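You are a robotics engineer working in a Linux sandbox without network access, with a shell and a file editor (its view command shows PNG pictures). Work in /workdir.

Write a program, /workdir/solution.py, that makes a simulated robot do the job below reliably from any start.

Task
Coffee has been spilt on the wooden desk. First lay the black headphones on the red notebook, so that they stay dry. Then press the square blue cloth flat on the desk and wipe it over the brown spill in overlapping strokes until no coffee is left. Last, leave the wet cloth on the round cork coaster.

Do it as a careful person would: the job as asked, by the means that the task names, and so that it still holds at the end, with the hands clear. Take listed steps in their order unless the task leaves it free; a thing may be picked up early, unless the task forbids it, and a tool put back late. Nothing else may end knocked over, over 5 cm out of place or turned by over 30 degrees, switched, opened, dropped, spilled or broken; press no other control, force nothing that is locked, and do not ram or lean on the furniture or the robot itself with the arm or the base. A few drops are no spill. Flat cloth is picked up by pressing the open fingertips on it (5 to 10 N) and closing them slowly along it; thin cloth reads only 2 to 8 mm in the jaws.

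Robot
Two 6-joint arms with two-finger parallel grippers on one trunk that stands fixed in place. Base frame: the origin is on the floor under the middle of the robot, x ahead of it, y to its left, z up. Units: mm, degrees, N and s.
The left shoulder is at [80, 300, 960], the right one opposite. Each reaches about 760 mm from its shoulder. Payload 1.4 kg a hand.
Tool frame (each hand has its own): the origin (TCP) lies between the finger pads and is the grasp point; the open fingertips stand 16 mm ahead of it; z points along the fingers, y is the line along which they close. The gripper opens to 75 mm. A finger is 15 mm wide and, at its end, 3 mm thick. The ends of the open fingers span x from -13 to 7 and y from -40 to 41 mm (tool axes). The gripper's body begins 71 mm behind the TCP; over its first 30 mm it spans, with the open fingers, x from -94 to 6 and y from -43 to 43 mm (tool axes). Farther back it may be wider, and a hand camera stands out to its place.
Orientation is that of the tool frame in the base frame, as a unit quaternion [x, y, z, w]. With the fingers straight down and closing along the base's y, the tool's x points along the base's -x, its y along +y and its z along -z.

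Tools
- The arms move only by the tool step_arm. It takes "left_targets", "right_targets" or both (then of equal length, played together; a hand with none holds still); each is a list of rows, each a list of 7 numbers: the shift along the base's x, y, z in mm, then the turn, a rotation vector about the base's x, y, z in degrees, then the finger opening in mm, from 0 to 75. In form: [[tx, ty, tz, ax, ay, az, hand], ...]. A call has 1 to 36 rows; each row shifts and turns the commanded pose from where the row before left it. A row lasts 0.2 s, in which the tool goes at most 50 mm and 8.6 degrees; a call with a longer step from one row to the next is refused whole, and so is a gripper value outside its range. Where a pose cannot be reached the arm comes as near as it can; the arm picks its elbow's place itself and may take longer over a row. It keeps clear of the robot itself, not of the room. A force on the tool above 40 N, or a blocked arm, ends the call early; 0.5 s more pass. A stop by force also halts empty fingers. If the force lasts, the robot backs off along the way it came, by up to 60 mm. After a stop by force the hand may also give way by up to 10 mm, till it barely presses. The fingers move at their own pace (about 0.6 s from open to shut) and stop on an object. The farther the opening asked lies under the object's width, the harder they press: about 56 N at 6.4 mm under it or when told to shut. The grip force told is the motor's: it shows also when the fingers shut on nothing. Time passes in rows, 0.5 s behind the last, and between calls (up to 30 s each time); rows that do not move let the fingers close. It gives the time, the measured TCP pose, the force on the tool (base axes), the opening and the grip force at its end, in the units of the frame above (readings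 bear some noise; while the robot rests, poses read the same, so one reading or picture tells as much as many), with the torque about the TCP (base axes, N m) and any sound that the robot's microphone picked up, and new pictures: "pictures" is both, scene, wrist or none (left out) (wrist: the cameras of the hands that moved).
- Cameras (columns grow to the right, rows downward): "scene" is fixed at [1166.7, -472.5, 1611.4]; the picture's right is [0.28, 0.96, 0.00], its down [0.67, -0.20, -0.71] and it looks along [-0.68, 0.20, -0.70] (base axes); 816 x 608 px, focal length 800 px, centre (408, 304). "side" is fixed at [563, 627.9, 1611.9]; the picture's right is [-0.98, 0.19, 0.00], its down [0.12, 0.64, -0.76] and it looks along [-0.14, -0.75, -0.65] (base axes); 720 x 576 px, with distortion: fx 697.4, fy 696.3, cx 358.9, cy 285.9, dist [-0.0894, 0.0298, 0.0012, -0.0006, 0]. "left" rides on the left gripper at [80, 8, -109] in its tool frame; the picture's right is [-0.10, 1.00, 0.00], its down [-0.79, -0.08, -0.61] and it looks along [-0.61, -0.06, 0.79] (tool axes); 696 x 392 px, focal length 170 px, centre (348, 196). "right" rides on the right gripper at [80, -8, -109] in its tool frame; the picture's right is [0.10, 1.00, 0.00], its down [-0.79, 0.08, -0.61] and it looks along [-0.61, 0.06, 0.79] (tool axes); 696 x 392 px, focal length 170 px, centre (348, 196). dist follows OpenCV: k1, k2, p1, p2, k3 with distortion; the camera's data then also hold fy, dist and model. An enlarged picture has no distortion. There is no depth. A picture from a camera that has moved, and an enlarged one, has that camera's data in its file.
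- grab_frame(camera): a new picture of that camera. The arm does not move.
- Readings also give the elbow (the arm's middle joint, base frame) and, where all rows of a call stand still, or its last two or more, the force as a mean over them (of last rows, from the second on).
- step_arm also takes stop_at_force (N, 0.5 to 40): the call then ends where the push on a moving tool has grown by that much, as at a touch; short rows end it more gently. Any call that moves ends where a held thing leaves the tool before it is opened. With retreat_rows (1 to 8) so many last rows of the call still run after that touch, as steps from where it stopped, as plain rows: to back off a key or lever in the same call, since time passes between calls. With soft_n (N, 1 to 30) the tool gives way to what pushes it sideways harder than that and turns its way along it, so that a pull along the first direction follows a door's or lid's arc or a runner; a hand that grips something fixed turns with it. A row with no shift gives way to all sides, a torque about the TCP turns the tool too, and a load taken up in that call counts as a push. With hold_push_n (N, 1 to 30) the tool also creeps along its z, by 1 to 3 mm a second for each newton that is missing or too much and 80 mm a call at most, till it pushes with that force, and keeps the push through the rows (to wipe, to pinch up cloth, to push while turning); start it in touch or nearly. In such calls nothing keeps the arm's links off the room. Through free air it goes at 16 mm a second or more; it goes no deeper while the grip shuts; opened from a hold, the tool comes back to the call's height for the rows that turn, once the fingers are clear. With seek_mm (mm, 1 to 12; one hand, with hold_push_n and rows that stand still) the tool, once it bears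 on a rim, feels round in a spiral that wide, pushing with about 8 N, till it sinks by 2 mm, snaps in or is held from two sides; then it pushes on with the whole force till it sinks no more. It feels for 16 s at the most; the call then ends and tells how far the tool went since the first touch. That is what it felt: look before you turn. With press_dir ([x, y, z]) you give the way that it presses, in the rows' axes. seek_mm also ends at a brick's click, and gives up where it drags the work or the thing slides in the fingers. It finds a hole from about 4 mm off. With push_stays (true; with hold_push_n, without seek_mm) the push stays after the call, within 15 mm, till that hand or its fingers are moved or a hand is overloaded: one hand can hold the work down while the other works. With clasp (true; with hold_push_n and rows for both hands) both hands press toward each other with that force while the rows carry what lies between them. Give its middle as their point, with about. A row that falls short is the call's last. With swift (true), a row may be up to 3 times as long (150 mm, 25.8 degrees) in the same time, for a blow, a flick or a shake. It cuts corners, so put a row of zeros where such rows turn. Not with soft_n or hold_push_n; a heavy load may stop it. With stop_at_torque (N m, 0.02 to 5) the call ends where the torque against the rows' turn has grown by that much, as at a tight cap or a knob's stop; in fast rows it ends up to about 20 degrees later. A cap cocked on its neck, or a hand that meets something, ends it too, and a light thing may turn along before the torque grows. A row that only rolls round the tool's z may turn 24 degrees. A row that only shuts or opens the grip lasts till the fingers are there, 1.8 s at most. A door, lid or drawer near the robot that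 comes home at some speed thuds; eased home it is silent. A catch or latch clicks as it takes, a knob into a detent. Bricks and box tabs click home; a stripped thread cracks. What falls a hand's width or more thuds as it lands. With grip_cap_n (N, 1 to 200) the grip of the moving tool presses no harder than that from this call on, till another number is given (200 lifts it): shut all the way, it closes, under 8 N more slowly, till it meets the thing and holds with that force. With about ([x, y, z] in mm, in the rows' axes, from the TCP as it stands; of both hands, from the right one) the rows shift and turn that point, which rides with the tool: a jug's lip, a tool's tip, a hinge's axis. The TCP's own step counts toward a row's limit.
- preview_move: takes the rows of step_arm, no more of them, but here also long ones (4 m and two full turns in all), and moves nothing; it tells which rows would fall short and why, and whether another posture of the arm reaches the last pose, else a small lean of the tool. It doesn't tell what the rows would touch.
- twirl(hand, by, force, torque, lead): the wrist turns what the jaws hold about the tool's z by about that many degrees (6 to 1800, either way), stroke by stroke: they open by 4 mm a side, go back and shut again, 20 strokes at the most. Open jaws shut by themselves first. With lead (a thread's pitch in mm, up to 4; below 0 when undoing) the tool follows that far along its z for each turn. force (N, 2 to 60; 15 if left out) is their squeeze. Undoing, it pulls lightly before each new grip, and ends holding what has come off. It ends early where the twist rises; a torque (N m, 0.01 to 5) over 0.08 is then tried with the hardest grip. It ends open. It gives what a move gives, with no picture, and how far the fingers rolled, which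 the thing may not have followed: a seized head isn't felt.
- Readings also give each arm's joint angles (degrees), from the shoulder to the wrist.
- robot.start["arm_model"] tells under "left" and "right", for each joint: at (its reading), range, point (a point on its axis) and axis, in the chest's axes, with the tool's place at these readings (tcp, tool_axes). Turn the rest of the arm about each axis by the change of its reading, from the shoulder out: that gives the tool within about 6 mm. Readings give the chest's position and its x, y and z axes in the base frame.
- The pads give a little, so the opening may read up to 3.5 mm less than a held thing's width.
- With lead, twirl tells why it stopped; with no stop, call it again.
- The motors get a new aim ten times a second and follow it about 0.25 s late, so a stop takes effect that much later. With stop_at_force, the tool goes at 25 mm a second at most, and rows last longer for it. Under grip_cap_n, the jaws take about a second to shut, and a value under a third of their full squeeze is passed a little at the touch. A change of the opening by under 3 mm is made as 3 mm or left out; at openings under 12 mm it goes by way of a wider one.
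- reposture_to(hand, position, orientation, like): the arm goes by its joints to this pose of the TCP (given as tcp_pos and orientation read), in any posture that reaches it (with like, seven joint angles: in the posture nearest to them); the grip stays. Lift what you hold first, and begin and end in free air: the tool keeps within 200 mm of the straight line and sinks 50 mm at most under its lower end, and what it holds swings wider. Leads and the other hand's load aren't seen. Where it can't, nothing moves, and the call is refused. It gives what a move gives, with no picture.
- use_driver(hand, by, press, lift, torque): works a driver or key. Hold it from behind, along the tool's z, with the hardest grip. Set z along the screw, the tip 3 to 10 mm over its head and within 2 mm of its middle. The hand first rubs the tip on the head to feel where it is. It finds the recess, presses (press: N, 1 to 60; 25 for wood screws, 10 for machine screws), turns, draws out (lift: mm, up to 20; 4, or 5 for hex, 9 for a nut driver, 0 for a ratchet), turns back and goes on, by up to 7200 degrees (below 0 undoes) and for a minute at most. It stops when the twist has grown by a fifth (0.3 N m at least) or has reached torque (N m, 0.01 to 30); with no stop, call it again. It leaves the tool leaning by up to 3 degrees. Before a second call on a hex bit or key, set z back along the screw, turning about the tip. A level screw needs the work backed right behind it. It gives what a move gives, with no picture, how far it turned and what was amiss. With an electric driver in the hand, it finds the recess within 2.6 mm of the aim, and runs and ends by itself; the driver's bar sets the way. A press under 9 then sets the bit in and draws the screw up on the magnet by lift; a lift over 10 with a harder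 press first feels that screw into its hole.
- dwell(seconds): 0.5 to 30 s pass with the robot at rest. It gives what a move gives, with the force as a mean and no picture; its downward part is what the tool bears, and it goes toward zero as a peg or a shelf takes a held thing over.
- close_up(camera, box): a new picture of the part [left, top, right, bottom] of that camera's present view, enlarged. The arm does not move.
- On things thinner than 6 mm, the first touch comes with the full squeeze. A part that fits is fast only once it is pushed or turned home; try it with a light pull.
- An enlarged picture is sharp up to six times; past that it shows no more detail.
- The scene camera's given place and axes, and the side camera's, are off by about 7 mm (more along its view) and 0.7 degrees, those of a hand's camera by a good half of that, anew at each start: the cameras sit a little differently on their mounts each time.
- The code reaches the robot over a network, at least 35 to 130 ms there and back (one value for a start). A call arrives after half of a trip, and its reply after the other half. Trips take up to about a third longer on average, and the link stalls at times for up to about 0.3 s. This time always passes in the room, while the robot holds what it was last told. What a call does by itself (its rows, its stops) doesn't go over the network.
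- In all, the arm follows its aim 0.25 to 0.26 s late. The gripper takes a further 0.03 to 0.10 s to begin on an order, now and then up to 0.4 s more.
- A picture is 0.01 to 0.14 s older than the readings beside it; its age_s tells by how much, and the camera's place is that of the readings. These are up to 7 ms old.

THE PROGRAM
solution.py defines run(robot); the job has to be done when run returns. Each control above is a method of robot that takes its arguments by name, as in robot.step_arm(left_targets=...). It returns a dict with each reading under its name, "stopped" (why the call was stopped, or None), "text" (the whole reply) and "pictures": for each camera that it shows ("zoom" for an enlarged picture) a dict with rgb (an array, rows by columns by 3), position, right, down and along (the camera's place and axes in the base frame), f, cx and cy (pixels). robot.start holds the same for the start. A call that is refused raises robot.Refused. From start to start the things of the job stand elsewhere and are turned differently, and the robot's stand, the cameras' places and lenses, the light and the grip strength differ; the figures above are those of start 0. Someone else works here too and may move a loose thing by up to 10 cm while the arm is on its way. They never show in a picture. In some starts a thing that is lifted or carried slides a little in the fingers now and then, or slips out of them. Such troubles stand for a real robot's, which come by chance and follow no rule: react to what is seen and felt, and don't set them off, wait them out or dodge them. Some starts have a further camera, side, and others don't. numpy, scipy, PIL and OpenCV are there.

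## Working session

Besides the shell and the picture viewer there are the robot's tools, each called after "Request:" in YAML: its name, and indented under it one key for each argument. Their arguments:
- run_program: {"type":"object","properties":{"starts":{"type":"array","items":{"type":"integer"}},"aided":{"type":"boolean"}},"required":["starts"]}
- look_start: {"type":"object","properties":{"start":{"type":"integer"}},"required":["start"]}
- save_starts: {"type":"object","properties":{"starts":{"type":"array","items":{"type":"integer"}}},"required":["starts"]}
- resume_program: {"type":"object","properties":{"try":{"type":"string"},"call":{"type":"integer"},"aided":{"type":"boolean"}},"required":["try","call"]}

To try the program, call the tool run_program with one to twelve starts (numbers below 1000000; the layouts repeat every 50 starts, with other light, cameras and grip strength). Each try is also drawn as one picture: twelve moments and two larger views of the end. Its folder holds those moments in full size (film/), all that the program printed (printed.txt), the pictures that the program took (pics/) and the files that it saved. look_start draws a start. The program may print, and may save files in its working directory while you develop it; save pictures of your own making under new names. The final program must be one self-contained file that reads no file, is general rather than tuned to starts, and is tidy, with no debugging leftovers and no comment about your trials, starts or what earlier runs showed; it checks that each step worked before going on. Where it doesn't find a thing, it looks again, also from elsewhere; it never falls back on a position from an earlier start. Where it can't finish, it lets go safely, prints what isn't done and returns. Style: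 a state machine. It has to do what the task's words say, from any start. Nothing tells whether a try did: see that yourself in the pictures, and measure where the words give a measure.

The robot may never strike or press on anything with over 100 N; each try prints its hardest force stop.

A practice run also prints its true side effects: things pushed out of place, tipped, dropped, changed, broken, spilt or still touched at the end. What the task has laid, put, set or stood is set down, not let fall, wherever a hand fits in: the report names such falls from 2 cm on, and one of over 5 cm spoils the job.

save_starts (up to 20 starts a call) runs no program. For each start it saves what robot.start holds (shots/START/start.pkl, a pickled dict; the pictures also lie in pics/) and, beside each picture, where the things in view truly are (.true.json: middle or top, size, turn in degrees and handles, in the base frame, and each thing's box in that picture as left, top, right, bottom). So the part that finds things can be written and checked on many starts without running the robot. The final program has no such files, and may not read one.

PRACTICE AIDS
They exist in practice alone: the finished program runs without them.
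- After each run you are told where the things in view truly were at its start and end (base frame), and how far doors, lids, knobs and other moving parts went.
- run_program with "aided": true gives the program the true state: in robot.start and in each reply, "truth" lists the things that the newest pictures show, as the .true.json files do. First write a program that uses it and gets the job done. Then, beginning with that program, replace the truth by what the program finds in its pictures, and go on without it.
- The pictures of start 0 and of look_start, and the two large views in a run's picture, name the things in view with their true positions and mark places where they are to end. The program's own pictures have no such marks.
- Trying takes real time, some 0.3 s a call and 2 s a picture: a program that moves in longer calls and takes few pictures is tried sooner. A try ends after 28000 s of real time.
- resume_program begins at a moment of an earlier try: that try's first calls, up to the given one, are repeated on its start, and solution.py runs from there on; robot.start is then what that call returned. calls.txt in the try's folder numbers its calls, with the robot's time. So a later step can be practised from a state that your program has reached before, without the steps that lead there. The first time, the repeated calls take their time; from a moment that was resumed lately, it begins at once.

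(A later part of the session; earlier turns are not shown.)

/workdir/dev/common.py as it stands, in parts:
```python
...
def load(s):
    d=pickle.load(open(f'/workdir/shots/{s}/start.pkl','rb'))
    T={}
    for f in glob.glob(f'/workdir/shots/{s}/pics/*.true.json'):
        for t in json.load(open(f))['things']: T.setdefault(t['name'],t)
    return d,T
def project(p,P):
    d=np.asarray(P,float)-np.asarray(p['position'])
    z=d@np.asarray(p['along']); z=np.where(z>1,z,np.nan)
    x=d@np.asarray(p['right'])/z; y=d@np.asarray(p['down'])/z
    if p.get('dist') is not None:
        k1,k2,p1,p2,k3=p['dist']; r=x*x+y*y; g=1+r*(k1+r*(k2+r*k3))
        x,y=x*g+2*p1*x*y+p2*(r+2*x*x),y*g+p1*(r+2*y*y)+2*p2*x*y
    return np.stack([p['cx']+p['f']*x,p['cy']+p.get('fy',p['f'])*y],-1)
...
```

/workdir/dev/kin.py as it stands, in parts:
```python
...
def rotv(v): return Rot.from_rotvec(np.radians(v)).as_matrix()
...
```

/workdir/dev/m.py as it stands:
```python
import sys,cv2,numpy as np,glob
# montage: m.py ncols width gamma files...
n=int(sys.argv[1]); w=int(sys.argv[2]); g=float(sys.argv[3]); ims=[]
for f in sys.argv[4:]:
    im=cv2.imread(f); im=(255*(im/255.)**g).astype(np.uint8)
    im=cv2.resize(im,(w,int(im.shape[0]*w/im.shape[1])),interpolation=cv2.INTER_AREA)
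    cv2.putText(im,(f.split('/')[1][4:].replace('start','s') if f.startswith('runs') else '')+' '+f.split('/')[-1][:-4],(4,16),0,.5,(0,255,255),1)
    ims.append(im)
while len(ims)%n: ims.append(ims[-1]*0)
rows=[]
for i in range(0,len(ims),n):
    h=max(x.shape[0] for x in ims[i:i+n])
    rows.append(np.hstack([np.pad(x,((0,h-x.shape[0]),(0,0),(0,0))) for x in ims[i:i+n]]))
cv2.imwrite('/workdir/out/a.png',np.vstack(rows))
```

Request:
run_program:
  starts: [13,19,16,11,9,7]
  aided: true

```text
start 13: the program ran to its end; ended at 72 s after 20 calls; force stops 0; side effects: cloth is still touched; picture: runs/006_start13/film.png
truly, at the start (base frame, mm): headphones middle [671.0, -395.0, 862.0], turned -90.0 degrees; notebook middle [662.0, -114.0, 826.0], turned -81.0 degrees; cleaning cloth middle [373.0, 148.0, 821.0], its own corners [[263.0, 248.0, 821.0], [276.0, 41.0, 821.0], [475.0, 51.0, 821.0], [462.0, 258.0, 822.0]], 100% lying open; coaster middle [302.0, -407.0, 823.0], turned -72.0 degrees; usb stick middle [536.0, 265.0, 824.0], turned -78.0 degrees; usb stick middle [531.0, 220.0, 824.0], turned -90.0 degrees; memory card middle [535.0, 150.0, 825.0], turned -96.0 degrees; memory card middle [535.0, 110.0, 825.0], turned -89.0 degrees; card tray middle [535.0, 110.0, 825.0], turned -90.0 degrees; pen middle [605.0, 200.0, 825.0], turned -83.0 degrees; memory card middle [535.0, 70.0, 825.0], turned -82.0 degrees; spare windscreen middle [655.0, 310.0, 868.0], turned -90.0 degrees; rechargeable cell middle [675.0, 242.0, 831.0], turned -90.0 degrees; rechargeable cell middle [675.0, 212.0, 831.0], turned -90.0 degrees; rechargeable cell middle [675.0, 182.0, 831.0], turned -90.0 degrees; cell tray middle [675.0, 195.0, 827.0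], turned -90.0 degrees
truly, at the end (base frame, mm): headphones middle [671.0, -395.0, 862.0], turned -90.0 degrees; notebook middle [662.0, -114.0, 826.0], turned -81.0 degrees; cleaning cloth middle [450.0, 11.0, 826.0], its own corners [[385.0, 126.0, 826.0], [380.0, -52.0, 821.0], [480.0, -105.0, 821.0], [544.0, 18.0, 823.0]], 55% lying open; coaster middle [302.0, -407.0, 823.0], turned -72.0 degrees; memory card middle [535.0, 70.0, 825.0], turned -82.0 degrees; memory card middle [535.0, 110.0, 825.0], turned -89.0 degrees; card tray middle [535.0, 110.0, 825.0], turned -90.0 degrees; memory card middle [535.0, 150.0, 825.0], turned -96.0 degrees; usb stick middle [531.0, 220.0, 824.0], turned -90.0 degrees; pen middle [605.0, 200.0, 825.0], turned -83.0 degrees; usb stick middle [536.0, 265.0, 824.0], turned -78.0 degrees; rechargeable cell middle [675.0, 152.0, 831.0], turned -90.0 degrees; rechargeable cell middle [675.0, 182.0, 831.0], turned -90.0 degrees; cell tray middle [675.0, 195.0, 827.0], turned -90.0 degrees; rechargeable cell middle [675.0, 212.0, 831.0], turned -90.0 degrees; rechargeable cell middle [675.0, 242.0, 831.0], turned -90.0 degrees
.9, 4.7, 5.6] M=[-0.08, 0.06, -0.01] gap=50.0 gf=0.1 stop=None
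pinch      t=10.8 cmd=[413. 128. 839.] err=[ 6.5 13.6 -6.9] rot=[ 3.6 -2.2  0.4] F=[-8.2, -9.6, 6.1] M=[0.13, -0.03, 0.06] gap=0.0 gf=41.1 stop=None
    cloth [401.0, 161.0, 822.0] 838.0 1.0 [[287, 255, 821], [313, 49, 821], [499, 68, 821], [486, 274, 822]]
slide      t=13.8 cmd=[413. -10. 839.] err=[22.4 42.1 -4.5] rot=[ 8.6 -7.   1.6] F=[2.8, 4.7, 9.4] M=[0.23, -0.07, -0.02] gap=0.0 gf=40.9 stop=None
onto       t=18.0 cmd=[ 438. -150.  839.] err=[19.7 28.2 -4.3] rot=[ 4.3 -5.6  1.7] F=[1.8, 4.8, 8.9] M=[0.06, -0.1, -0.01] gap=0.0 gf=41.0 stop=None
    cloth [450.0, -85.0, 827.0] 850.0 0.73 [[381, 31, 821], [340, -146, 821], [489, -180, 821], [566, -41, 821]]
soak       t=21.6 cmd=[ 438. -150.  839.] err=[19.4 27.8 -4.3] rot=[ 4.2 -5.5  1.7] F=[1.1, 5.8, 7.6] M=[0.07, -0.13, -0.02] gap=0.0 gf=41.3 stop=None
off        t=26.9 cmd=[438.  30. 839.] err=[ -0.8 -23.8 -20.1] rot=[-4.4  0.   0.2] F=[1.4, -0.2, 6.7] M=[-0.13, -0.08, 0.07] gap=0.0 gf=42.1 stop=None
    cloth [446.0, 1.0, 825.0] 843.0 0.67 [[343, 83, 821], [406, -111, 821], [515, -85, 821], [531, 42, 821]]
back       t=29.6 cmd=[438. -90. 839.] err=[16.6 25.5 -3.7] rot=[ 5.2 -5.4  1.7] F=[2.0, 5.0, 6.9] M=[0.09, -0.13, -0.04] gap=0.0 gf=41.6 stop=None
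strokes    t=43.0 cmd=[ 438. -200.  839.] err=[34.8 13.6 -5.7] rot=[ 3.6 -8.2  1.6] F=[7.8, 4.9, 5.6] M=[0.14, -0.04, 0.06] gap=0.0 gf=40.9 stop=None
    cloth [468.0, -140.0, 827.0] 847.0 0.49 [[404, -35, 831], [389, -121, 821], [464, -237, 821], [553, -103, 822]]
off        t=49.5 cmd=[438.  30. 839.] err=[  2.  -24.3 -15.5] rot=[-4.  -1.1  0.2] F=[-4.2, -6.9, 5.8] M=[-0.09, -0.09, 0.08] gap=0.0 gf=41.2 stop=None
    cloth [448.0, 9.0, 826.0] 844.0 0.55 [[364, 107, 826], [388, -66, 821], [489, -101, 821], [540, 29, 822]]
back       t=52.3 cmd=[438. -90. 839.] err=[15.9 17.6 -3.3] rot=[ 3.6 -4.9  1.3] F=[5.0, 7.1, 7.1] M=[0.01, -0.08, -0.02] gap=0.0 gf=41.8 stop=None
strokes    t=65.5 cmd=[ 438. -200.  839.] err=[34.9  7.9 -5.6] rot=[ 2.7 -8.   1.5] F=[8.2, 3.4, 7.4] M=[0.07, -0.03, -0.02] gap=0.0 gf=41.1 stop=None
    cloth [470.0, -147.0, 826.0] 846.0 0.49 [[427, -32, 831], [385, -137, 821], [479, -228, 821], [556, -123, 821]]
off        t=72.1 cmd=[438.  30. 839.] err=[  2.9 -25.  -12.3] rot=[-3.6 -1.2  0.1] F=[-2.4, -5.0, 5.1] M=[-0.08, -0.13, 0.03] gap=0.0 gf=41.4 stop=None
    cloth [450.0, 11.0, 826.0] 843.0 0.55 [[385, 126, 826], [380, -52, 821], [480, -105, 821], [544, 18, 823]]

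start 19: the program ran to its end; ended at 43 s after 20 calls; force stops 0; side effects: cloth is still touched; picture: runs/006_start19/film.png
truly, at the start (base frame, mm): headphones middle [671.0, -395.0, 862.0], turned -90.0 degrees; notebook middle [646.0, -154.0, 826.0], turned 172.0 degrees; cleaning cloth middle [373.0, 148.0, 821.0], its own corners [[263.0, 248.0, 821.0], [276.0, 41.0, 821.0], [475.0, 52.0, 821.0], [462.0, 258.0, 822.0]], 100% lying open; coaster middle [298.0, -474.0, 823.0], turned -15.0 degrees; usb stick middle [535.0, 265.0, 824.0], turned -78.0 degrees; usb stick middle [531.0, 220.0, 824.0], turned -90.0 degrees; memory card middle [535.0, 150.0, 825.0], turned -96.0 degrees; memory card middle [535.0, 110.0, 825.0], turned -89.0 degrees; card tray middle [535.0, 110.0, 825.0], turned -90.0 degrees; pen middle [605.0, 200.0, 825.0], turned -83.0 degrees; memory card middle [535.0, 70.0, 825.0], turned -82.0 degrees; spare windscreen middle [655.0, 310.0, 868.0], turned -90.0 degrees; rechargeable cell middle [675.0, 242.0, 831.0], turned -90.0 degrees; rechargeable cell middle [675.0, 212.0, 831.0], turned -90.0 degrees; rechargeable cell middle [675.0, 182.0, 831.0], turned -90.0 degrees; cell tray middle [675.0, 195.0, 827.0], turned -90.0 degrees
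truly, at the end (base frame, mm): headphones middle [671.0, -395.0, 862.0], turned -90.0 degrees; notebook middle [646.0, -154.0, 826.0], turned 172.0 degrees; cleaning cloth middle [443.0, 10.0, 828.0], its own corners [[360.0, 103.0, 821.0], [424.0, -83.0, 821.0], [460.0, -95.0, 821.0], [529.0, 25.0, 821.0]], 55% lying open; coaster middle [298.0, -474.0, 823.0], turned -15.0 degrees; memory card middle [535.0, 70.0, 825.0], turned -82.0 degrees; memory card middle [535.0, 110.0, 825.0], turned -89.0 degrees; card tray middle [535.0, 110.0, 825.0], turned -90.0 degrees; memory card middle [535.0, 150.0, 825.0], turned -96.0 degrees; usb stick middle [531.0, 220.0, 824.0], turned -90.0 degrees; pen middle [605.0, 200.0, 825.0], turned -83.0 degrees; usb stick middle [535.0, 265.0, 824.0], turned -78.0 degrees; rechargeable cell middle [675.0, 152.0, 831.0], turned -90.0 degrees; rechargeable cell middle [675.0, 182.0, 831.0], turned -90.0 degrees; cell tray middle [675.0, 195.0, 827.0], turned -90.0 degrees; rechargeable cell middle [675.0, 212.0, 831.0], turned -90.0 degrees; rechargeable cell middle [675.0, 242.0, 831.0], turned -90.0 degrees
-0.   0. ] F=[5.7, 8.0, 6.2] M=[-0.13, 0.25, 0.02] gap=75.0 gf=0.1 stop=None
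pinch      t=21.2 cmd=[373. 128. 839.] err=[ 1.5  7.6 -0.2] rot=[ 2.5 -0.9  0.5] F=[-1.8, -1.4, 9.4] M=[-0.01, 0.0, 0.0] gap=2.4 gf=54.2 stop=None
    cloth [377.0, 151.0, 824.0] 840.0 0.77 [[276, 238, 821], [323, 42, 822], [437, 47, 821], [461, 251, 822]]
slide      t=23.8 cmd=[373.   8. 839.] err=[14.5 34.3 -1.1] rot=[ 7.4 -4.5  1.1] F=[3.1, 7.0, 10.9] M=[0.23, -0.01, -0.04] gap=2.4 gf=53.8 stop=None
onto       t=28.1 cmd=[ 431. -132.  839.] err=[ 8.6 16.7 -0.8] rot=[ 2.6 -2.3  0.9] F=[3.5, 4.9, 9.4] M=[0.05, 0.05, -0.07] gap=2.4 gf=53.8 stop=None
    cloth [441.0, -89.0, 826.0] 842.0 0.58 [[379, 14, 821], [362, -176, 821], [471, -122, 821], [529, -7, 822]]
soak       t=31.7 cmd=[ 431. -132.  839.] err=[ 8.3 16.5 -0.7] rot=[ 2.7 -2.3  0.8] F=[2.5, 4.1, 7.2] M=[0.03, 0.06, -0.04] gap=2.4 gf=54.3 stop=None
off        t=36.7 cmd=[431.  48. 839.] err=[  9.1 -26.4  -1.8] rot=[-1.1 -2.6 -0.2] F=[-0.5, -2.8, 7.4] M=[0.16, -0.06, -0.02] gap=2.4 gf=54.1 stop=None
    cloth [443.0, 8.0, 828.0] 854.0 0.55 [[360, 102, 821], [423, -85, 821], [460, -96, 821], [531, 25, 821]]
back       t=37.5 cmd=[431. -72. 839.] err=[ 9.2 93.4 -1.8] rot=[-1.2 -2.7 -0.2] F=[0.4, -2.3, 8.3] M=[0.11, -0.05, 0.01] gap=2.4 gf=53.8 stop=None
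strokes    t=39.0 cmd=[ 431. -182.  839.] err=[  9.  203.6  -1.8] rot=[-1.2 -2.7 -0.2] F=[0.0, -2.8, 7.9] M=[0.14, -0.07, 0.03] gap=2.4 gf=53.4 stop=None
    cloth [443.0, 8.0, 828.0] 853.0 0.55 [[360, 102, 821], [423, -85, 821], [460, -97, 821], [530, 25, 821]]
off        t=39.8 cmd=[431.  48. 839.] err=[  8.7 -25.3  -1.8] rot=[-1.1 -2.8 -0.2] F=[-0.2, -3.0, 7.2] M=[0.09, -0.06, 0.03] gap=2.4 gf=54.1 stop=None
    cloth [443.0, 9.0, 828.0] 853.0 0.55 [[360, 103, 821], [423, -84, 821], [460, -95, 821], [530, 25, 821]]
back       t=40.7 cmd=[431. -72. 839.] err=[ 8.8 94.4 -1.8] rot=[-1.1 -2.8 -0.2] F=[0.5, -1.2, 8.0] M=[0.03, 0.04, -0.02] gap=2.4 gf=54.1 stop=None
strokes    t=42.2 cmd=[ 431. -182.  839.] err=[  8.5 204.7  -1.8] rot=[-1.3 -2.9 -0.1] F=[1.5, -2.6, 7.5] M=[0.02, 0.06, -0.02] gap=2.4 gf=54.4 stop=None
    cloth [443.0, 9.0, 828.0] 853.0 0.55 [[360, 103, 821], [423, -84, 821], [460, -95, 821], [530, 25, 821]]
off        t=42.9 cmd=[431.  48. 839.] err=[  7.8 -24.4  -1.6] rot=[-1.4 -3.  -0.1] F=[0.1, -2.8, 7.7] M=[0.01, 0.02, 0.03] gap=2.4 gf=53.7 stop=None
    cloth [443.0, 10.0, 828.0] 853.0 0.55 [[360, 103, 821], [424, -83, 821], [460, -95, 821], [529, 25, 821]]

start 16: the program ran to its end; ended at 53 s after 18 calls; force stops 1, the hardest at 40 N; side effects: none; picture: runs/006_start16/film.png
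truly, at the start (base frame, mm): headphones middle [671.0, -395.0, 862.0], turned -90.0 degrees; notebook middle [602.0, -104.0, 826.0], turned -88.0 degrees; cleaning cloth middle [373.0, 148.0, 821.0], its own corners [[263.0, 248.0, 821.0], [276.0, 41.0, 821.0], [475.0, 52.0, 821.0], [462.0, 258.0, 822.0]], 100% lying open; coaster middle [430.0, -410.0, 823.0], turned 129.0 degrees; memory card middle [535.0, 70.0, 825.0], turned -82.0 degrees; memory card middle [535.0, 110.0, 825.0], turned -89.0 degrees; card tray middle [535.0, 110.0, 825.0], turned -90.0 degrees; memory card middle [535.0, 150.0, 825.0], turned -96.0 degrees; usb stick middle [531.0, 220.0, 824.0], turned -90.0 degrees; usb stick middle [535.0, 265.0, 824.0], turned -78.0 degrees; pen middle [605.0, 200.0, 825.0], turned -83.0 degrees
truly, at the end (base frame, mm): headphones middle [671.0, -395.0, 862.0], turned -90.0 degrees; notebook middle [602.0, -104.0, 826.0], turned -88.0 degrees; cleaning cloth middle [373.0, 148.0, 821.0], its own corners [[263.0, 248.0, 821.0], [276.0, 41.0, 821.0], [475.0, 52.0, 821.0], [462.0, 258.0, 822.0]], 100% lying open; coaster middle [430.0, -410.0, 823.0], turned 129.0 degrees; memory card middle [535.0, 70.0, 825.0], turned -82.0 degrees; memory card middle [535.0, 110.0, 825.0], turned -89.0 degrees; card tray middle [535.0, 110.0, 825.0], turned -90.0 degrees; memory card middle [535.0, 150.0, 825.0], turned -96.0 degrees; usb stick middle [531.0, 220.0, 824.0], turned -90.0 degrees; usb stick middle [535.0, 265.0, 824.0], turned -78.0 degrees; pen middle [605.0, 200.0, 825.0], turned -83.0 degrees
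truly, parts that move: ctrl key slides from 0 (shut) to 2 (open) mm: -0 at the start, -0 to -0 on the way, -0 at the end; fn key slides from 0 (shut) to 2 (open) mm: -0 at the start, -0 to -0 on the way, -0 at the end; shift key slides from 0 (shut) to 2 (open) mm: -0 at the start, -0 to -0 on the way, -0 at the end; alt key slides from 0 (shut) to 2 (open) mm: -0 at the start, -0 to -0 on the way, -0 at the end; caps key slides from 0 (shut) to 2 (open) mm: -0 at the start, -0 to -0 on the way, -0 at the end; letter z key slides from 0 (shut) to 2 (open) mm: -0 at the start, -0 to -0 on the way, -0 at the end
] M=[0.11, 0.01, -0.1] gap=74.9 gf=0.0 stop=None
onto       t=12.5 cmd=[ 419. -144.  839.] err=[-104.8 -257.    14.9] rot=[-22.   -8.8 -40. ] F=[-0.6, 0.8, 1.8] M=[0.08, 0.03, -0.05] gap=74.9 gf=0.1 stop=None
    cloth [373.0, 148.0, 821.0] 822.0 1.0 [[263, 248, 821], [276, 41, 821], [475, 52, 821], [462, 258, 822]]
soak       t=16.1 cmd=[ 419. -144.  839.] err=[-104.7 -257.3    6.5] rot=[-22.1  -8.8 -40. ] F=[-0.3, 1.2, 7.9] M=[0.35, 0.21, -0.15] gap=74.9 gf=0.1 stop=None
off        t=21.2 cmd=[419.  36. 839.] err=[-123.3 -289.7    1.3] rot=[-31.6  -6.5 -35.7] F=[-3.2, -7.7, 6.1] M=[-0.02, 0.19, 0.14] gap=74.6 gf=0.0 stop=None
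    cloth [373.0, 148.0, 821.0] 822.0 1.0 [[263, 248, 821], [276, 41, 821], [475, 52, 821], [462, 258, 822]]
back       t=23.9 cmd=[419. -84. 839.] err=[-110.9 -221.9    0.5] rot=[-13.7  -3.7 -41.5] F=[0.6, 14.0, 14.4] M=[0.64, 0.55, -0.4] gap=74.9 gf=0.2 stop=None
strokes    t=25.6 cmd=[ 419. -194.  839.] err=[-115.2 -125.7    5.4] rot=[-14.4  -9.1 -41.2] F=[0.3, -0.6, 1.0] M=[0.12, 0.03, -0.04] gap=74.9 gf=0.0 stop=stopped in row 6 (right hand): the force on the tool passed its limit at 40 N (the readings are from after the stop); the commanded pose is now the measured one
   TEXT ['stops so far: 1, the hardest at 40 N', 'stopped in row 6 (right hand): the force on the tool passed its limit at 40 N (the readings are from after the stop); the commanded pose is now the measured one']
    cloth [373.0, 148.0, 821.0] 822.0 1.0 [[263, 248, 821], [276, 41, 821], [475, 52, 821], [462, 258, 822]]
off        t=30.5 cmd=[419.  36. 839.] err=[-132.9 -219.3    1.8] rot=[-23.7  -7.2 -37.8] F=[-4.8, -8.4, 4.8] M=[-0.06, 0.11, 0.21] gap=74.9 gf=0.2 stop=None
    cloth [373.0, 148.0, 821.0] 822.0 1.0 [[263, 248, 821], [276, 41, 821], [475, 52, 821], [462, 258, 822]]
back       t=33.2 cmd=[419. -84. 839.] err=[-124.9 -134.9   -3.5] rot=[ -3.4  -1.6 -43.4] F=[-1.3, 12.8, 12.1] M=[0.5, 0.45, -0.25] gap=74.9 gf=0.9 stop=None
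strokes    t=46.3 cmd=[ 419. -194.  839.] err=[-108.5 -148.8    1.4] rot=[ -4.6  -6.6 -42.3] F=[2.1, 9.4, 8.7] M=[0.66, 0.39, -0.24] gap=74.9 gf=0.1 stop=None
    cloth [373.0, 148.0, 821.0] 822.0 1.0 [[263, 248, 821], [276, 41, 821], [475, 52, 821], [462, 258, 822]]
off        t=52.6 cmd=[419.  36. 839.] err=[-133.5 -220.1    1.7] rot=[-23.7  -7.2 -37.8] F=[-5.5, -8.5, 5.8] M=[-0.28, 0.29, 0.24] gap=74.9 gf=0.1 stop=None
    cloth [373.0, 148.0, 821.0] 822.0 1.0 [[263, 248, 821], [276, 41, 821], [475, 52, 821], [462, 258, 822]]

start 11: the program ran to its end; ended at 74 s after 20 calls; force stops 0; side effects: cloth is still touched; picture: runs/006_start11/film.png
truly, at the start (base frame, mm): headphones middle [621.0, -395.0, 862.0], turned -90.0 degrees; notebook middle [603.0, -136.0, 826.0], turned 169.0 degrees; cleaning cloth middle [323.0, 148.0, 821.0], its own corners [[213.0, 248.0, 821.0], [226.0, 41.0, 821.0], [425.0, 52.0, 821.0], [412.0, 258.0, 822.0]], 100% lying open; coaster middle [366.0, -458.0, 823.0], turned 5.0 degrees; usb stick middle [485.0, 265.0, 824.0], turned -78.0 degrees; usb stick middle [481.0, 220.0, 824.0], turned -90.0 degrees; memory card middle [485.0, 150.0, 825.0], turned -96.0 degrees; memory card middle [485.0, 110.0, 825.0], turned -89.0 degrees; card tray middle [485.0, 110.0, 825.0], turned -90.0 degrees; pen middle [555.0, 200.0, 825.0], turned -83.0 degrees; spare windscreen middle [605.0, 310.0, 868.0], turned -90.0 degrees; memory card middle [485.0, 70.0, 825.0], turned -82.0 degrees; rechargeable cell middle [625.0, 242.0, 831.0], turned -90.0 degrees; rechargeable cell middle [625.0, 212.0, 831.0], turned -90.0 degrees; cell tray middle [625.0, 195.0, 827.0], turned -90.0 degrees; rechargeable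 cell middle [625.0, 182.0, 831.0], turned -90.0 degrees
truly, at the end (base frame, mm): headphones middle [621.0, -395.0, 862.0], turned -90.0 degrees; notebook middle [603.0, -136.0, 826.0], turned 169.0 degrees; cleaning cloth middle [352.0, 19.0, 826.0], its own corners [[277.0, 127.0, 821.0], [271.0, -80.0, 822.0], [377.0, -68.0, 833.0], [447.0, 92.0, 822.0]], 69% lying open; coaster middle [366.0, -458.0, 823.0], turned 5.0 degrees; memory card middle [485.0, 70.0, 825.0], turned -82.0 degrees; memory card middle [485.0, 110.0, 825.0], turned -89.0 degrees; card tray middle [485.0, 110.0, 825.0], turned -90.0 degrees; memory card middle [485.0, 150.0, 825.0], turned -96.0 degrees; usb stick middle [481.0, 220.0, 824.0], turned -90.0 degrees; usb stick middle [485.0, 265.0, 824.0], turned -78.0 degrees; pen middle [555.0, 200.0, 825.0], turned -83.0 degrees; rechargeable cell middle [625.0, 152.0, 831.0], turned -90.0 degrees; rechargeable cell middle [625.0, 182.0, 831.0], turned -90.0 degrees; cell tray middle [625.0, 195.0, 827.0], turned -90.0 degrees; rechargeable cell middle [625.0, 212.0, 831.0], turned -90.0 degrees; spare windscreen middle [605.0, 310.0, 868.0], turned -90.0 degrees
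t=[ 0.7 -0.5  0.5] F=[6.7, 7.8, 7.8] M=[-0.13, 0.18, 0.02] gap=40.0 gf=0.1 stop=None
pinch      t=12.3 cmd=[363. 128. 839.] err=[0.3 4.4 3.2] rot=[ 2.1 -0.6  0.5] F=[2.3, 2.3, 9.1] M=[-0.08, 0.09, 0.0] gap=2.0 gf=55.4 stop=None
    cloth [332.0, 149.0, 823.0] 849.0 0.91 [[222, 242, 821], [249, 37, 821], [420, 61, 821], [418, 254, 822]]
slide      t=15.4 cmd=[363.  -8. 839.] err=[ 9.  28.   2.3] rot=[ 6.  -2.9  1.3] F=[3.2, 6.9, 7.4] M=[0.2, 0.04, 0.01] gap=2.0 gf=55.4 stop=None
onto       t=19.6 cmd=[ 365. -148.  839.] err=[11.  19.4  0.4] rot=[ 3.6 -2.8  1.4] F=[4.2, 5.8, 7.8] M=[0.04, -0.03, -0.02] gap=2.0 gf=55.5 stop=None
    cloth [354.0, -80.0, 827.0] 853.0 0.58 [[315, 43, 821], [258, -138, 821], [414, -129, 821], [412, 0, 830]]
soak       t=23.2 cmd=[ 365. -148.  839.] err=[11.  18.9  0.2] rot=[ 3.5 -2.7  1.4] F=[1.8, 4.0, 5.6] M=[0.08, -0.03, -0.01] gap=2.0 gf=55.1 stop=None
off        t=28.4 cmd=[365.  32. 839.] err=[  1.2 -14.6   4. ] rot=[-2.3 -0.6  0.2] F=[-3.2, -7.6, 4.7] M=[0.01, -0.06, 0.06] gap=2.0 gf=55.4 stop=None
    cloth [339.0, 25.0, 824.0] 841.0 0.8 [[249, 128, 821], [251, -79, 822], [392, -70, 827], [416, 121, 822]]
back       t=31.2 cmd=[365. -88. 839.] err=[10.6 21.1  1.1] rot=[ 4.1 -3.1  1.2] F=[4.4, 8.0, 6.3] M=[0.04, 0.0, -0.05] gap=2.0 gf=55.3 stop=None
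strokes    t=44.6 cmd=[ 365. -198.  839.] err=[25.1 12.  -0.7] rot=[ 2.9 -5.4  1.3] F=[4.5, 1.8, 5.1] M=[0.14, 0.01, 0.04] gap=1.6 gf=54.6 stop=None
    cloth [373.0, -141.0, 827.0] 854.0 0.56 [[335, -21, 821], [287, -196, 821], [368, -203, 821], [443, -67, 821]]
off        t=51.0 cmd=[365.  32. 839.] err=[  1.9 -17.5   3.5] rot=[-2.6 -0.6  0.2] F=[-4.7, -8.2, 4.6] M=[0.0, -0.11, 0.0] gap=2.0 gf=55.4 stop=None
    cloth [352.0, 23.0, 826.0] 846.0 0.67 [[293, 139, 821], [266, -65, 822], [376, -65, 836], [439, 98, 822]]
back       t=53.8 cmd=[365. -88. 839.] err=[11.6 20.7  0.6] rot=[ 4.2 -3.2  1.2] F=[2.0, 4.8, 6.8] M=[0.03, 0.0, -0.05] gap=1.6 gf=55.1 stop=None
strokes    t=67.0 cmd=[ 365. -198.  839.] err=[25.5 10.  -0.7] rot=[ 2.9 -5.4  1.3] F=[4.9, 2.7, 6.3] M=[0.13, 0.02, 0.07] gap=1.6 gf=55.6 stop=None
    cloth [375.0, -145.0, 827.0] 851.0 0.57 [[337, -23, 821], [281, -193, 821], [359, -192, 821], [466, -85, 821]]
off        t=73.4 cmd=[365.  32. 839.] err=[  1.8 -18.8   3.6] rot=[-2.6 -0.6  0.2] F=[-4.8, -8.5, 5.2] M=[0.02, -0.09, 0.06] gap=2.0 gf=54.5 stop=None
    cloth [352.0, 19.0, 826.0] 844.0 0.69 [[277, 127, 821], [271, -80, 822], [377, -68, 833], [447, 92, 822]]

start 9: the program ran to its end; ended at 48 s after 18 calls; force stops 0; side effects: cloth is still touched; picture: runs/006_start9/film.png
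truly, at the start (base frame, mm): headphones middle [621.0, -395.0, 862.0], turned -90.0 degrees; notebook middle [620.0, -150.0, 826.0], turned 0.0 degrees; cleaning cloth middle [323.0, 148.0, 821.0], its own corners [[213.0, 248.0, 821.0], [226.0, 41.0, 821.0], [425.0, 52.0, 821.0], [412.0, 258.0, 822.0]], 100% lying open; coaster middle [380.0, -502.0, 823.0], turned -25.0 degrees; usb stick middle [486.0, 265.0, 824.0], turned -78.0 degrees; usb stick middle [481.0, 220.0, 824.0], turned -90.0 degrees; memory card middle [485.0, 150.0, 825.0], turned -96.0 degrees; memory card middle [485.0, 110.0, 825.0], turned -89.0 degrees; card tray middle [485.0, 110.0, 825.0], turned -90.0 degrees; pen middle [555.0, 200.0, 825.0], turned -83.0 degrees; spare windscreen middle [605.0, 310.0, 868.0], turned -90.0 degrees; memory card middle [485.0, 70.0, 825.0], turned -82.0 degrees; rechargeable cell middle [625.0, 242.0, 831.0], turned -90.0 degrees; rechargeable cell middle [625.0, 212.0, 831.0], turned -90.0 degrees; rechargeable cell middle [625.0, 182.0, 831.0], turned -90.0 degrees; cell tray middle [625.0, 195.0, 827.0], turned -90.0 degrees
truly, at the end (base frame, mm): headphones middle [621.0, -395.0, 862.0], turned -90.0 degrees; notebook middle [620.0, -150.0, 826.0], turned 0.0 degrees; cleaning cloth middle [365.0, 3.0, 824.0], its own corners [[244.0, 62.0, 821.0], [329.0, -125.0, 822.0], [460.0, -44.0, 829.0], [434.0, 108.0, 821.0]], 76% lying open; coaster middle [380.0, -502.0, 823.0], turned -25.0 degrees; memory card middle [485.0, 70.0, 825.0], turned -82.0 degrees; memory card middle [485.0, 110.0, 825.0], turned -89.0 degrees; card tray middle [485.0, 110.0, 825.0], turned -90.0 degrees; memory card middle [485.0, 150.0, 825.0], turned -96.0 degrees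; usb stick middle [481.0, 220.0, 824.0], turned -90.0 degrees; pen middle [555.0, 200.0, 825.0], turned -83.0 degrees; usb stick middle [486.0, 265.0, 824.0], turned -78.0 degrees; rechargeable cell middle [625.0, 152.0, 831.0], turned -90.0 degrees; rechargeable cell middle [625.0, 182.0, 831.0], turned -90.0 degrees; cell tray middle [625.0, 195.0, 827.0], turned -90.0 degrees; rechargeable cell middle [625.0, 212.0, 831.0], turned -90.0 degrees; rechargeable cell middle [625.0, 242.0, 831.0], turned -90.0 degrees
0.6 -0.2] F=[4.3, 5.3, 7.8] M=[-0.06, 0.14, 0.03] gap=49.9 gf=0.1 stop=None
pinch      t=11.8 cmd=[363. 128. 839.] err=[ 4.   9.3 -2.5] rot=[ 2.6 -1.2  0.1] F=[2.5, 2.1, 10.2] M=[0.0, 0.06, -0.01] gap=1.9 gf=56.0 stop=None
    cloth [336.0, 153.0, 824.0] 846.0 0.85 [[229, 244, 821], [260, 39, 821], [426, 77, 821], [421, 252, 822]]
slide      t=14.8 cmd=[363. -12. 839.] err=[16.5 41.1 -1.8] rot=[ 8.9 -4.5  1.5] F=[2.8, 7.6, 9.5] M=[0.26, 0.09, -0.03] gap=1.9 gf=56.0 stop=None
onto       t=17.1 cmd=[ 384. -152.  839.] err=[20.9 31.1 -2.4] rot=[ 5.9 -5.1  1.2] F=[1.8, 4.6, 10.1] M=[0.2, 0.01, -0.03] gap=1.9 gf=55.7 stop=None
    cloth [384.0, -80.0, 825.0] 850.0 0.65 [[359, 48, 821], [261, -134, 821], [440, -139, 821], [464, -8, 823]]
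soak       t=20.7 cmd=[ 384. -152.  839.] err=[20.4 29.6 -1.9] rot=[ 5.8 -4.9  1.2] F=[1.3, 4.8, 7.1] M=[0.23, 0.03, -0.03] gap=1.9 gf=56.0 stop=None
off        t=23.7 cmd=[384.  28. 839.] err=[  6.4 -13.3   1.2] rot=[-2.2 -1.7  0. ] F=[-4.1, -9.3, 6.0] M=[0.04, -0.08, 0.03] gap=1.9 gf=55.4 stop=None
    cloth [363.0, 9.0, 823.0] 841.0 0.8 [[243, 75, 821], [315, -119, 822], [455, -47, 832], [435, 118, 822]]
back       t=25.4 cmd=[384. -92. 839.] err=[17.2 28.8 -1.8] rot=[ 5.1 -4.6  1.2] F=[2.9, 6.8, 8.5] M=[0.03, 0.0, -0.09] gap=1.9 gf=56.6 stop=None
strokes    t=32.1 cmd=[ 384. -202.  839.] err=[31.5 18.4 -2.8] rot=[ 3.9 -6.8  1.2] F=[5.9, 3.1, 6.6] M=[0.11, 0.08, 0.03] gap=1.9 gf=56.0 stop=None
    cloth [401.0, -140.0, 826.0] 842.0 0.52 [[341, -44, 821], [298, -137, 821], [444, -215, 821], [475, -73, 821]]
off        t=35.7 cmd=[384.  28. 839.] err=[  7.5 -15.3   0.7] rot=[-2.7 -2.   0. ] F=[-4.4, -7.6, 5.1] M=[-0.02, -0.14, 0.01] gap=1.9 gf=56.3 stop=None
    cloth [365.0, 5.0, 824.0] 841.0 0.77 [[245, 66, 821], [327, -122, 822], [458, -46, 829], [435, 110, 821]]
back       t=37.4 cmd=[384. -92. 839.] err=[17.3 31.  -1.9] rot=[ 5.8 -4.8  1.2] F=[2.0, 6.5, 8.4] M=[0.04, 0.04, -0.07] gap=1.9 gf=56.0 stop=None
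strokes    t=44.2 cmd=[ 384. -202.  839.] err=[31.9 18.  -2.8] rot=[ 3.7 -6.7  1.3] F=[5.5, 2.9, 7.0] M=[0.13, 0.06, 0.05] gap=1.9 gf=56.0 stop=None
    cloth [397.0, -144.0, 827.0] 843.0 0.51 [[317, -59, 821], [309, -172, 822], [443, -215, 821], [473, -74, 821]]
off        t=47.8 cmd=[384.  28. 839.] err=[  7.5 -16.8   0.8] rot=[-2.8 -2.   0.1] F=[-4.9, -9.2, 6.7] M=[-0.04, -0.06, 0.06] gap=1.9 gf=55.7 stop=None
    cloth [365.0, 3.0, 824.0] 841.0 0.76 [[244, 62, 821], [329, -125, 822], [460, -44, 829], [434, 108, 821]]

start 7: the program ran to its end; ended at 78 s after 20 calls; force stops 0; side effects: cloth is still touched; picture: runs/006_start7/film.png
truly, at the start (base frame, mm): headphones middle [671.0, -445.0, 862.0], turned -90.0 degrees; notebook middle [640.0, -149.0, 826.0], turned 30.0 degrees; cleaning cloth middle [373.0, 98.0, 821.0], its own corners [[263.0, 198.0, 821.0], [276.0, -9.0, 821.0], [475.0, 1.0, 821.0], [462.0, 208.0, 822.0]], 100% lying open; coaster middle [459.0, -466.0, 823.0], turned -74.0 degrees; usb stick middle [536.0, 215.0, 824.0], turned -78.0 degrees; usb stick middle [531.0, 170.0, 824.0], turned -90.0 degrees; memory card middle [535.0, 100.0, 825.0], turned -96.0 degrees; spare windscreen middle [655.0, 260.0, 868.0], turned -90.0 degrees; memory card middle [535.0, 60.0, 825.0], turned -89.0 degrees; pen middle [605.0, 150.0, 825.0], turned -83.0 degrees; card tray middle [535.0, 60.0, 825.0], turned -90.0 degrees; memory card middle [535.0, 20.0, 825.0], turned -82.0 degrees; rechargeable cell middle [675.0, 192.0, 831.0], turned -90.0 degrees; rechargeable cell middle [675.0, 162.0, 831.0], turned -90.0 degrees; cell tray middle [675.0, 145.0, 827.0], turned -90.0 degrees; rechargeable cell middle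 [675.0, 132.0, 831.0], turned -90.0 degrees
truly, at the end (base frame, mm): headphones middle [671.0, -445.0, 862.0], turned -90.0 degrees; notebook middle [640.0, -149.0, 826.0], turned 30.0 degrees; cleaning cloth middle [419.0, -47.0, 825.0], its own corners [[299.0, 0.0, 821.0], [411.0, -169.0, 821.0], [480.0, -112.0, 821.0], [486.0, 54.0, 821.0]], 65% lying open; coaster middle [459.0, -466.0, 823.0], turned -74.0 degrees; memory card middle [535.0, 20.0, 825.0], turned -82.0 degrees; memory card middle [535.0, 60.0, 825.0], turned -89.0 degrees; card tray middle [535.0, 60.0, 825.0], turned -90.0 degrees; memory card middle [535.0, 100.0, 825.0], turned -96.0 degrees; usb stick middle [531.0, 170.0, 824.0], turned -90.0 degrees; pen middle [605.0, 150.0, 825.0], turned -83.0 degrees; usb stick middle [536.0, 215.0, 824.0], turned -78.0 degrees; rechargeable cell middle [675.0, 102.0, 831.0], turned -90.0 degrees; rechargeable cell middle [675.0, 132.0, 831.0], turned -90.0 degrees; cell tray middle [675.0, 145.0, 827.0], turned -90.0 degrees; rechargeable cell middle [675.0, 162.0, 831.0], turned -90.0 degrees; rechargeable cell middle [675.0, 192.0, 831.0], turned -90.0 degrees
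5, 6.5] M=[-0.03, -0.16, -0.08] gap=74.8 gf=0.1 stop=None
pinch      t=16.7 cmd=[403.  78. 839.] err=[3.7 5.8 2. ] rot=[ 1.9 -1.6  0.2] F=[-1.7, -1.7, 8.9] M=[-0.01, 0.0, -0.03] gap=2.7 gf=52.0 stop=None
    cloth [392.0, 98.0, 824.0] 848.0 0.74 [[285, 178, 821], [333, -18, 821], [457, 20, 824], [477, 195, 821]]
slide      t=19.9 cmd=[403. -58. 839.] err=[18.4 38.2  0.8] rot=[ 7.8 -5.5  1.9] F=[4.5, 8.0, 11.8] M=[0.15, 0.13, -0.04] gap=2.7 gf=52.2 stop=None
onto       t=24.1 cmd=[ 425. -198.  839.] err=[21.3 28.3 -0.6] rot=[ 4.6 -5.6  1.7] F=[2.5, 6.1, 10.5] M=[0.11, 0.08, -0.04] gap=2.7 gf=51.8 stop=None
    cloth [437.0, -135.0, 826.0] 847.0 0.59 [[388, -20, 821], [341, -185, 821], [486, -230, 823], [529, -63, 821]]
soak       t=27.8 cmd=[ 425. -198.  839.] err=[20.9 28.1 -0.6] rot=[ 4.5 -5.5  1.7] F=[2.6, 5.7, 11.2] M=[0.18, 0.03, 0.02] gap=2.7 gf=52.2 stop=None
off        t=33.0 cmd=[425. -18. 839.] err=[  7.1 -19.2   1.3] rot=[-3.4 -2.1 -0.2] F=[-6.4, -9.7, 9.7] M=[0.04, 0.0, 0.07] gap=2.7 gf=52.1 stop=None
    cloth [417.0, -42.0, 825.0] 842.0 0.66 [[299, 4, 821], [413, -163, 821], [474, -112, 821], [484, 64, 822]]
back       t=35.8 cmd=[ 425. -138.  839.] err=[20.4 34.4 -0.1] rot=[ 6.  -5.8  1.9] F=[2.5, 7.4, 11.1] M=[0.02, 0.07, -0.07] gap=2.7 gf=51.7 stop=None
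strokes    t=49.0 cmd=[ 425. -248.  839.] err=[37.3 19.2 -0.9] rot=[ 3.7 -8.7  1.5] F=[5.1, 3.6, 9.9] M=[0.1, 0.11, -0.01] gap=2.7 gf=53.2 stop=None
    cloth [447.0, -194.0, 826.0] 846.0 0.52 [[361, -115, 821], [367, -219, 821], [495, -270, 821], [527, -114, 822]]
off        t=55.4 cmd=[425. -18. 839.] err=[  8.2 -21.8   1.1] rot=[-4.  -2.7 -0.2] F=[-5.3, -8.0, 9.7] M=[0.02, -0.07, 0.03] gap=2.7 gf=52.0 stop=None
    cloth [421.0, -48.0, 826.0] 845.0 0.6 [[313, 20, 821], [400, -166, 821], [482, -107, 822], [499, 6, 821]]
back       t=58.1 cmd=[ 425. -138.  839.] err=[21.1 29.6 -0.4] rot=[ 5.4 -5.9  1.7] F=[1.7, 6.1, 10.7] M=[-0.01, 0.06, -0.05] gap=2.7 gf=52.9 stop=None
strokes    t=71.3 cmd=[ 425. -248.  839.] err=[36.9 17.3 -1.1] rot=[ 3.6 -8.4  1.5] F=[4.2, 3.6, 9.4] M=[0.09, 0.11, -0.04] gap=2.7 gf=52.1 stop=None
    cloth [447.0, -201.0, 826.0] 846.0 0.53 [[351, -128, 821], [377, -223, 822], [502, -271, 821], [525, -119, 821]]
off        t=77.7 cmd=[425. -18. 839.] err=[  8.4 -23.9   1.1] rot=[-4.1 -2.6 -0.2] F=[-4.3, -8.0, 8.3] M=[0.01, -0.02, 0.07] gap=2.7 gf=52.4 stop=None
    cloth [419.0, -47.0, 825.0] 844.0 0.65 [[299, 0, 821], [411, -169, 821], [480, -112, 821], [486, 54, 821]]
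```

```bash
cd /workdir; head -5 runs/006_start16/printed.txt | cut -c1-200; python3 dev/m.py 5 380 0.8 $(for s in 13 11 9 7; do R=runs/006_start$s/pics; ls $R/*_scene.png | sed -n '3p'; ls $R/*_right.png | sed -n '3p'; ls $R/*zoom.png; done)
```

```text
spill [ 419. -134.  820.] 0 30 5 8
tilt 24
via        t=2.3 cmd=[ 300. -100.  950.] err=[ -6.6 -32.3  12.2] rot=[  0.1   0.2 -11. ] F=[-5.2, -3.4, -2.3] M=[0.02, 0.06, -0.08] gap=74.9 gf=0.0 stop=None
above      t=3.0 cmd=[403. 128. 856.] err=[-109.6 -260.2  106.2] rot=[-22.9   8.8 -40.3] F=[-2.6, -2.3, -1.0] M=[0.01, 0.04, -0.04] gap=74.9 gf=0.0 stop=None
near       t=3.8 cmd=[403. 128. 839.] err=[-109.5 -260.2  123.2] rot=[-22.9   8.8 -40.3] F=[-3.1, -2.5, -2.1] M=[0.02, 0.03, -0.06] gap=74.9 gf=0.1 stop=None
```

View /workdir/out/a.png

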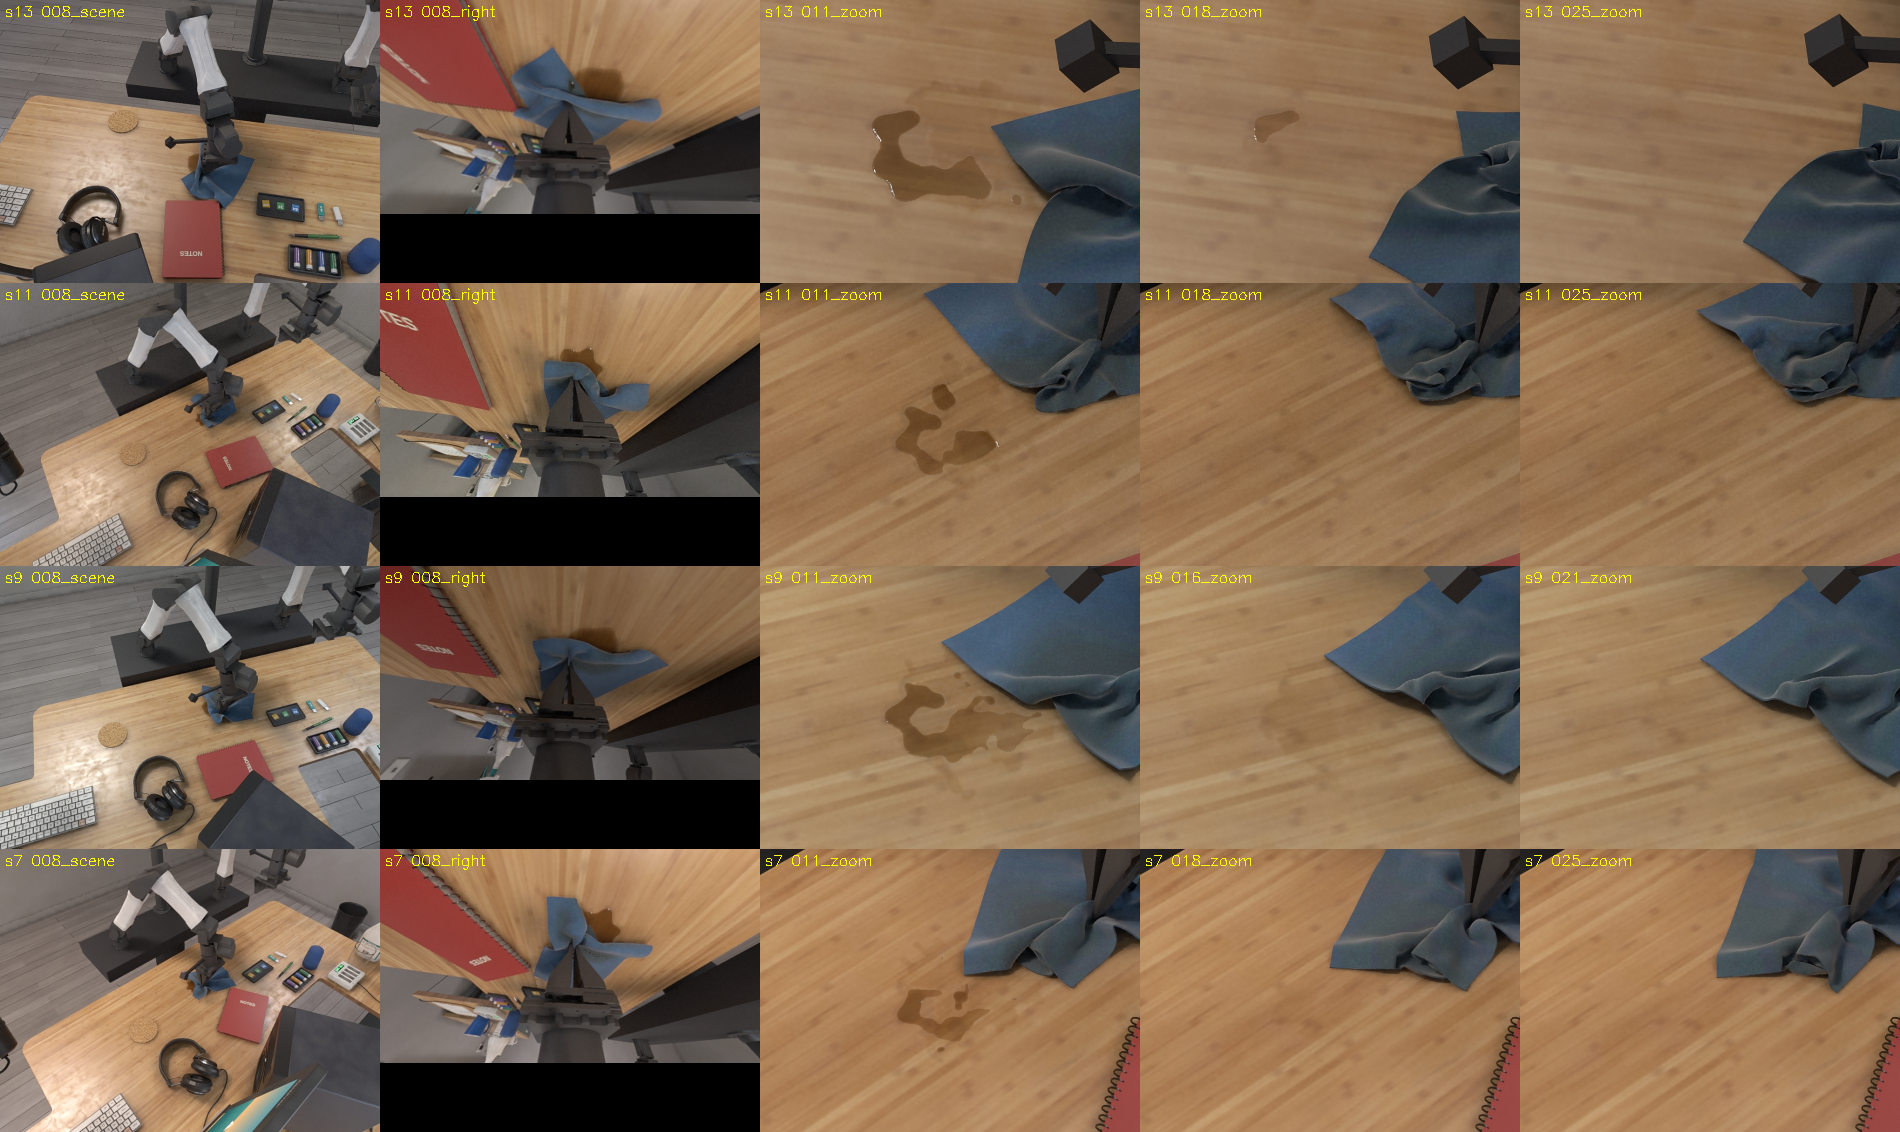

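```bash
cd /workdir/dev; cat > calerr.py <<'E'
from common import *; from kin import *
from scipy.optimize import least_squares
def corners(t):
    if 'own_corners' in t: return np.array(t['own_corners'])
    s=np.array(t['size'])/2; c=np.array([[a,b,z] for a in(-1,1) for b in(-1,1) for z in(-1,1)])*s
    return c@rotv([0,0,t['yaw']]).T+t['centre']
def adj(p,x,piv):
    R=rotv(x[:3]); q=dict(p)
    for k in('right','down','along'): q[k]=R@p[k]
    q['position']=R@(p['position']-piv)+piv+x[3:]
    return q
for cam in ['scene','left','right']:
  out=[]
  for s in range(30):
    d,T=load(s); p=d['pictures'][cam]; th=json.load(open(f'../shots/{s}/pics/000_{cam}.true.json'))['things']
    H,W=p['rgb'].shape[:2]
    th=[t for t in th if 'box' in t and t['name']!='headphones' and t['box'][0]>0 and t['box'][1]>0 and t['box'][2]<W and t['box'][3]<H and ('size' in t or 'own_corners' in t)]
    piv=np.array(d[cam+'_tcp_pos']) if cam!='scene' else p['position']
    def f(x):
        q=adj(p,x,piv); r=[]
        for t in th:
            uv=project(q,corners(t)); b=np.r_[uv.min(0),uv.max(0)]-t['box']; r+=[(b[0]+b[2])/2,(b[1]+b[3])/2]
        return np.r_[np.nan_to_num(r),x[3:]/10,x[:3]/10]
    r=least_squares(f,np.zeros(6),loss='soft_l1')
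    out.append(np.r_[r.x,np.abs(r.fun).mean(),len(th)])
  out=np.array(out); np.set_printoptions(suppress=True,precision=1,linewidth=150)
  print(cam,'mean',out.mean(0),'std',out.std(0))
  if cam=='left': print(out[:10])
E
python3 calerr.py
```

```text
scene mean [ 0.2 -0.1  0.1  0.4 -0.  -0.6  0.4 11.6] std [0.4 0.4 0.5 4.5 6.9 5.6 0.3 2.9]
left mean [ 0.9 -0.4  0.5 -1.9 -4.1 -1.1  1.5  9. ] std [ 1.9  1.9  2.8  4.9 12.4  5.   0.5  2.3]
[[  2.7   1.   -1.6  -1.2  -0.   -3.9   0.9   7. ]
 [  2.4  -0.7   8.9  -5.3  -8.4  -3.3   1.8   7. ]
 [ -0.3  -2.3  -5.4  -8.1  22.3 -12.1   1.7   6. ]
 [  1.2   0.6   1.1   1.4  -0.6   1.6   2.6   8. ]
 [  2.3   1.8   1.6   0.2   7.   -5.2   1.6   7. ]
 [  1.4   2.7   3.5  -4.5  -9.1   0.7   2.2  11. ]
 [ -0.4   0.   -1.6   2.7  -3.1   3.3   1.4   9. ]
 [ -0.9   1.    1.4   0.5  -2.4   7.1   2.   12. ]
 [ -2.7  -3.2  -2.6  -1.6  -2.5  -5.2   1.4   9. ]
 [  1.2  -0.1  -1.2  -1.2 -13.6   1.8   0.9  12. ]]
right mean [-0.1 -0.9  0.7 -0.7 -3.9 -2.2  1.1 12.1] std [1.7 2.4 2.1 5.2 6.5 9.7 0.4 2.5]
```

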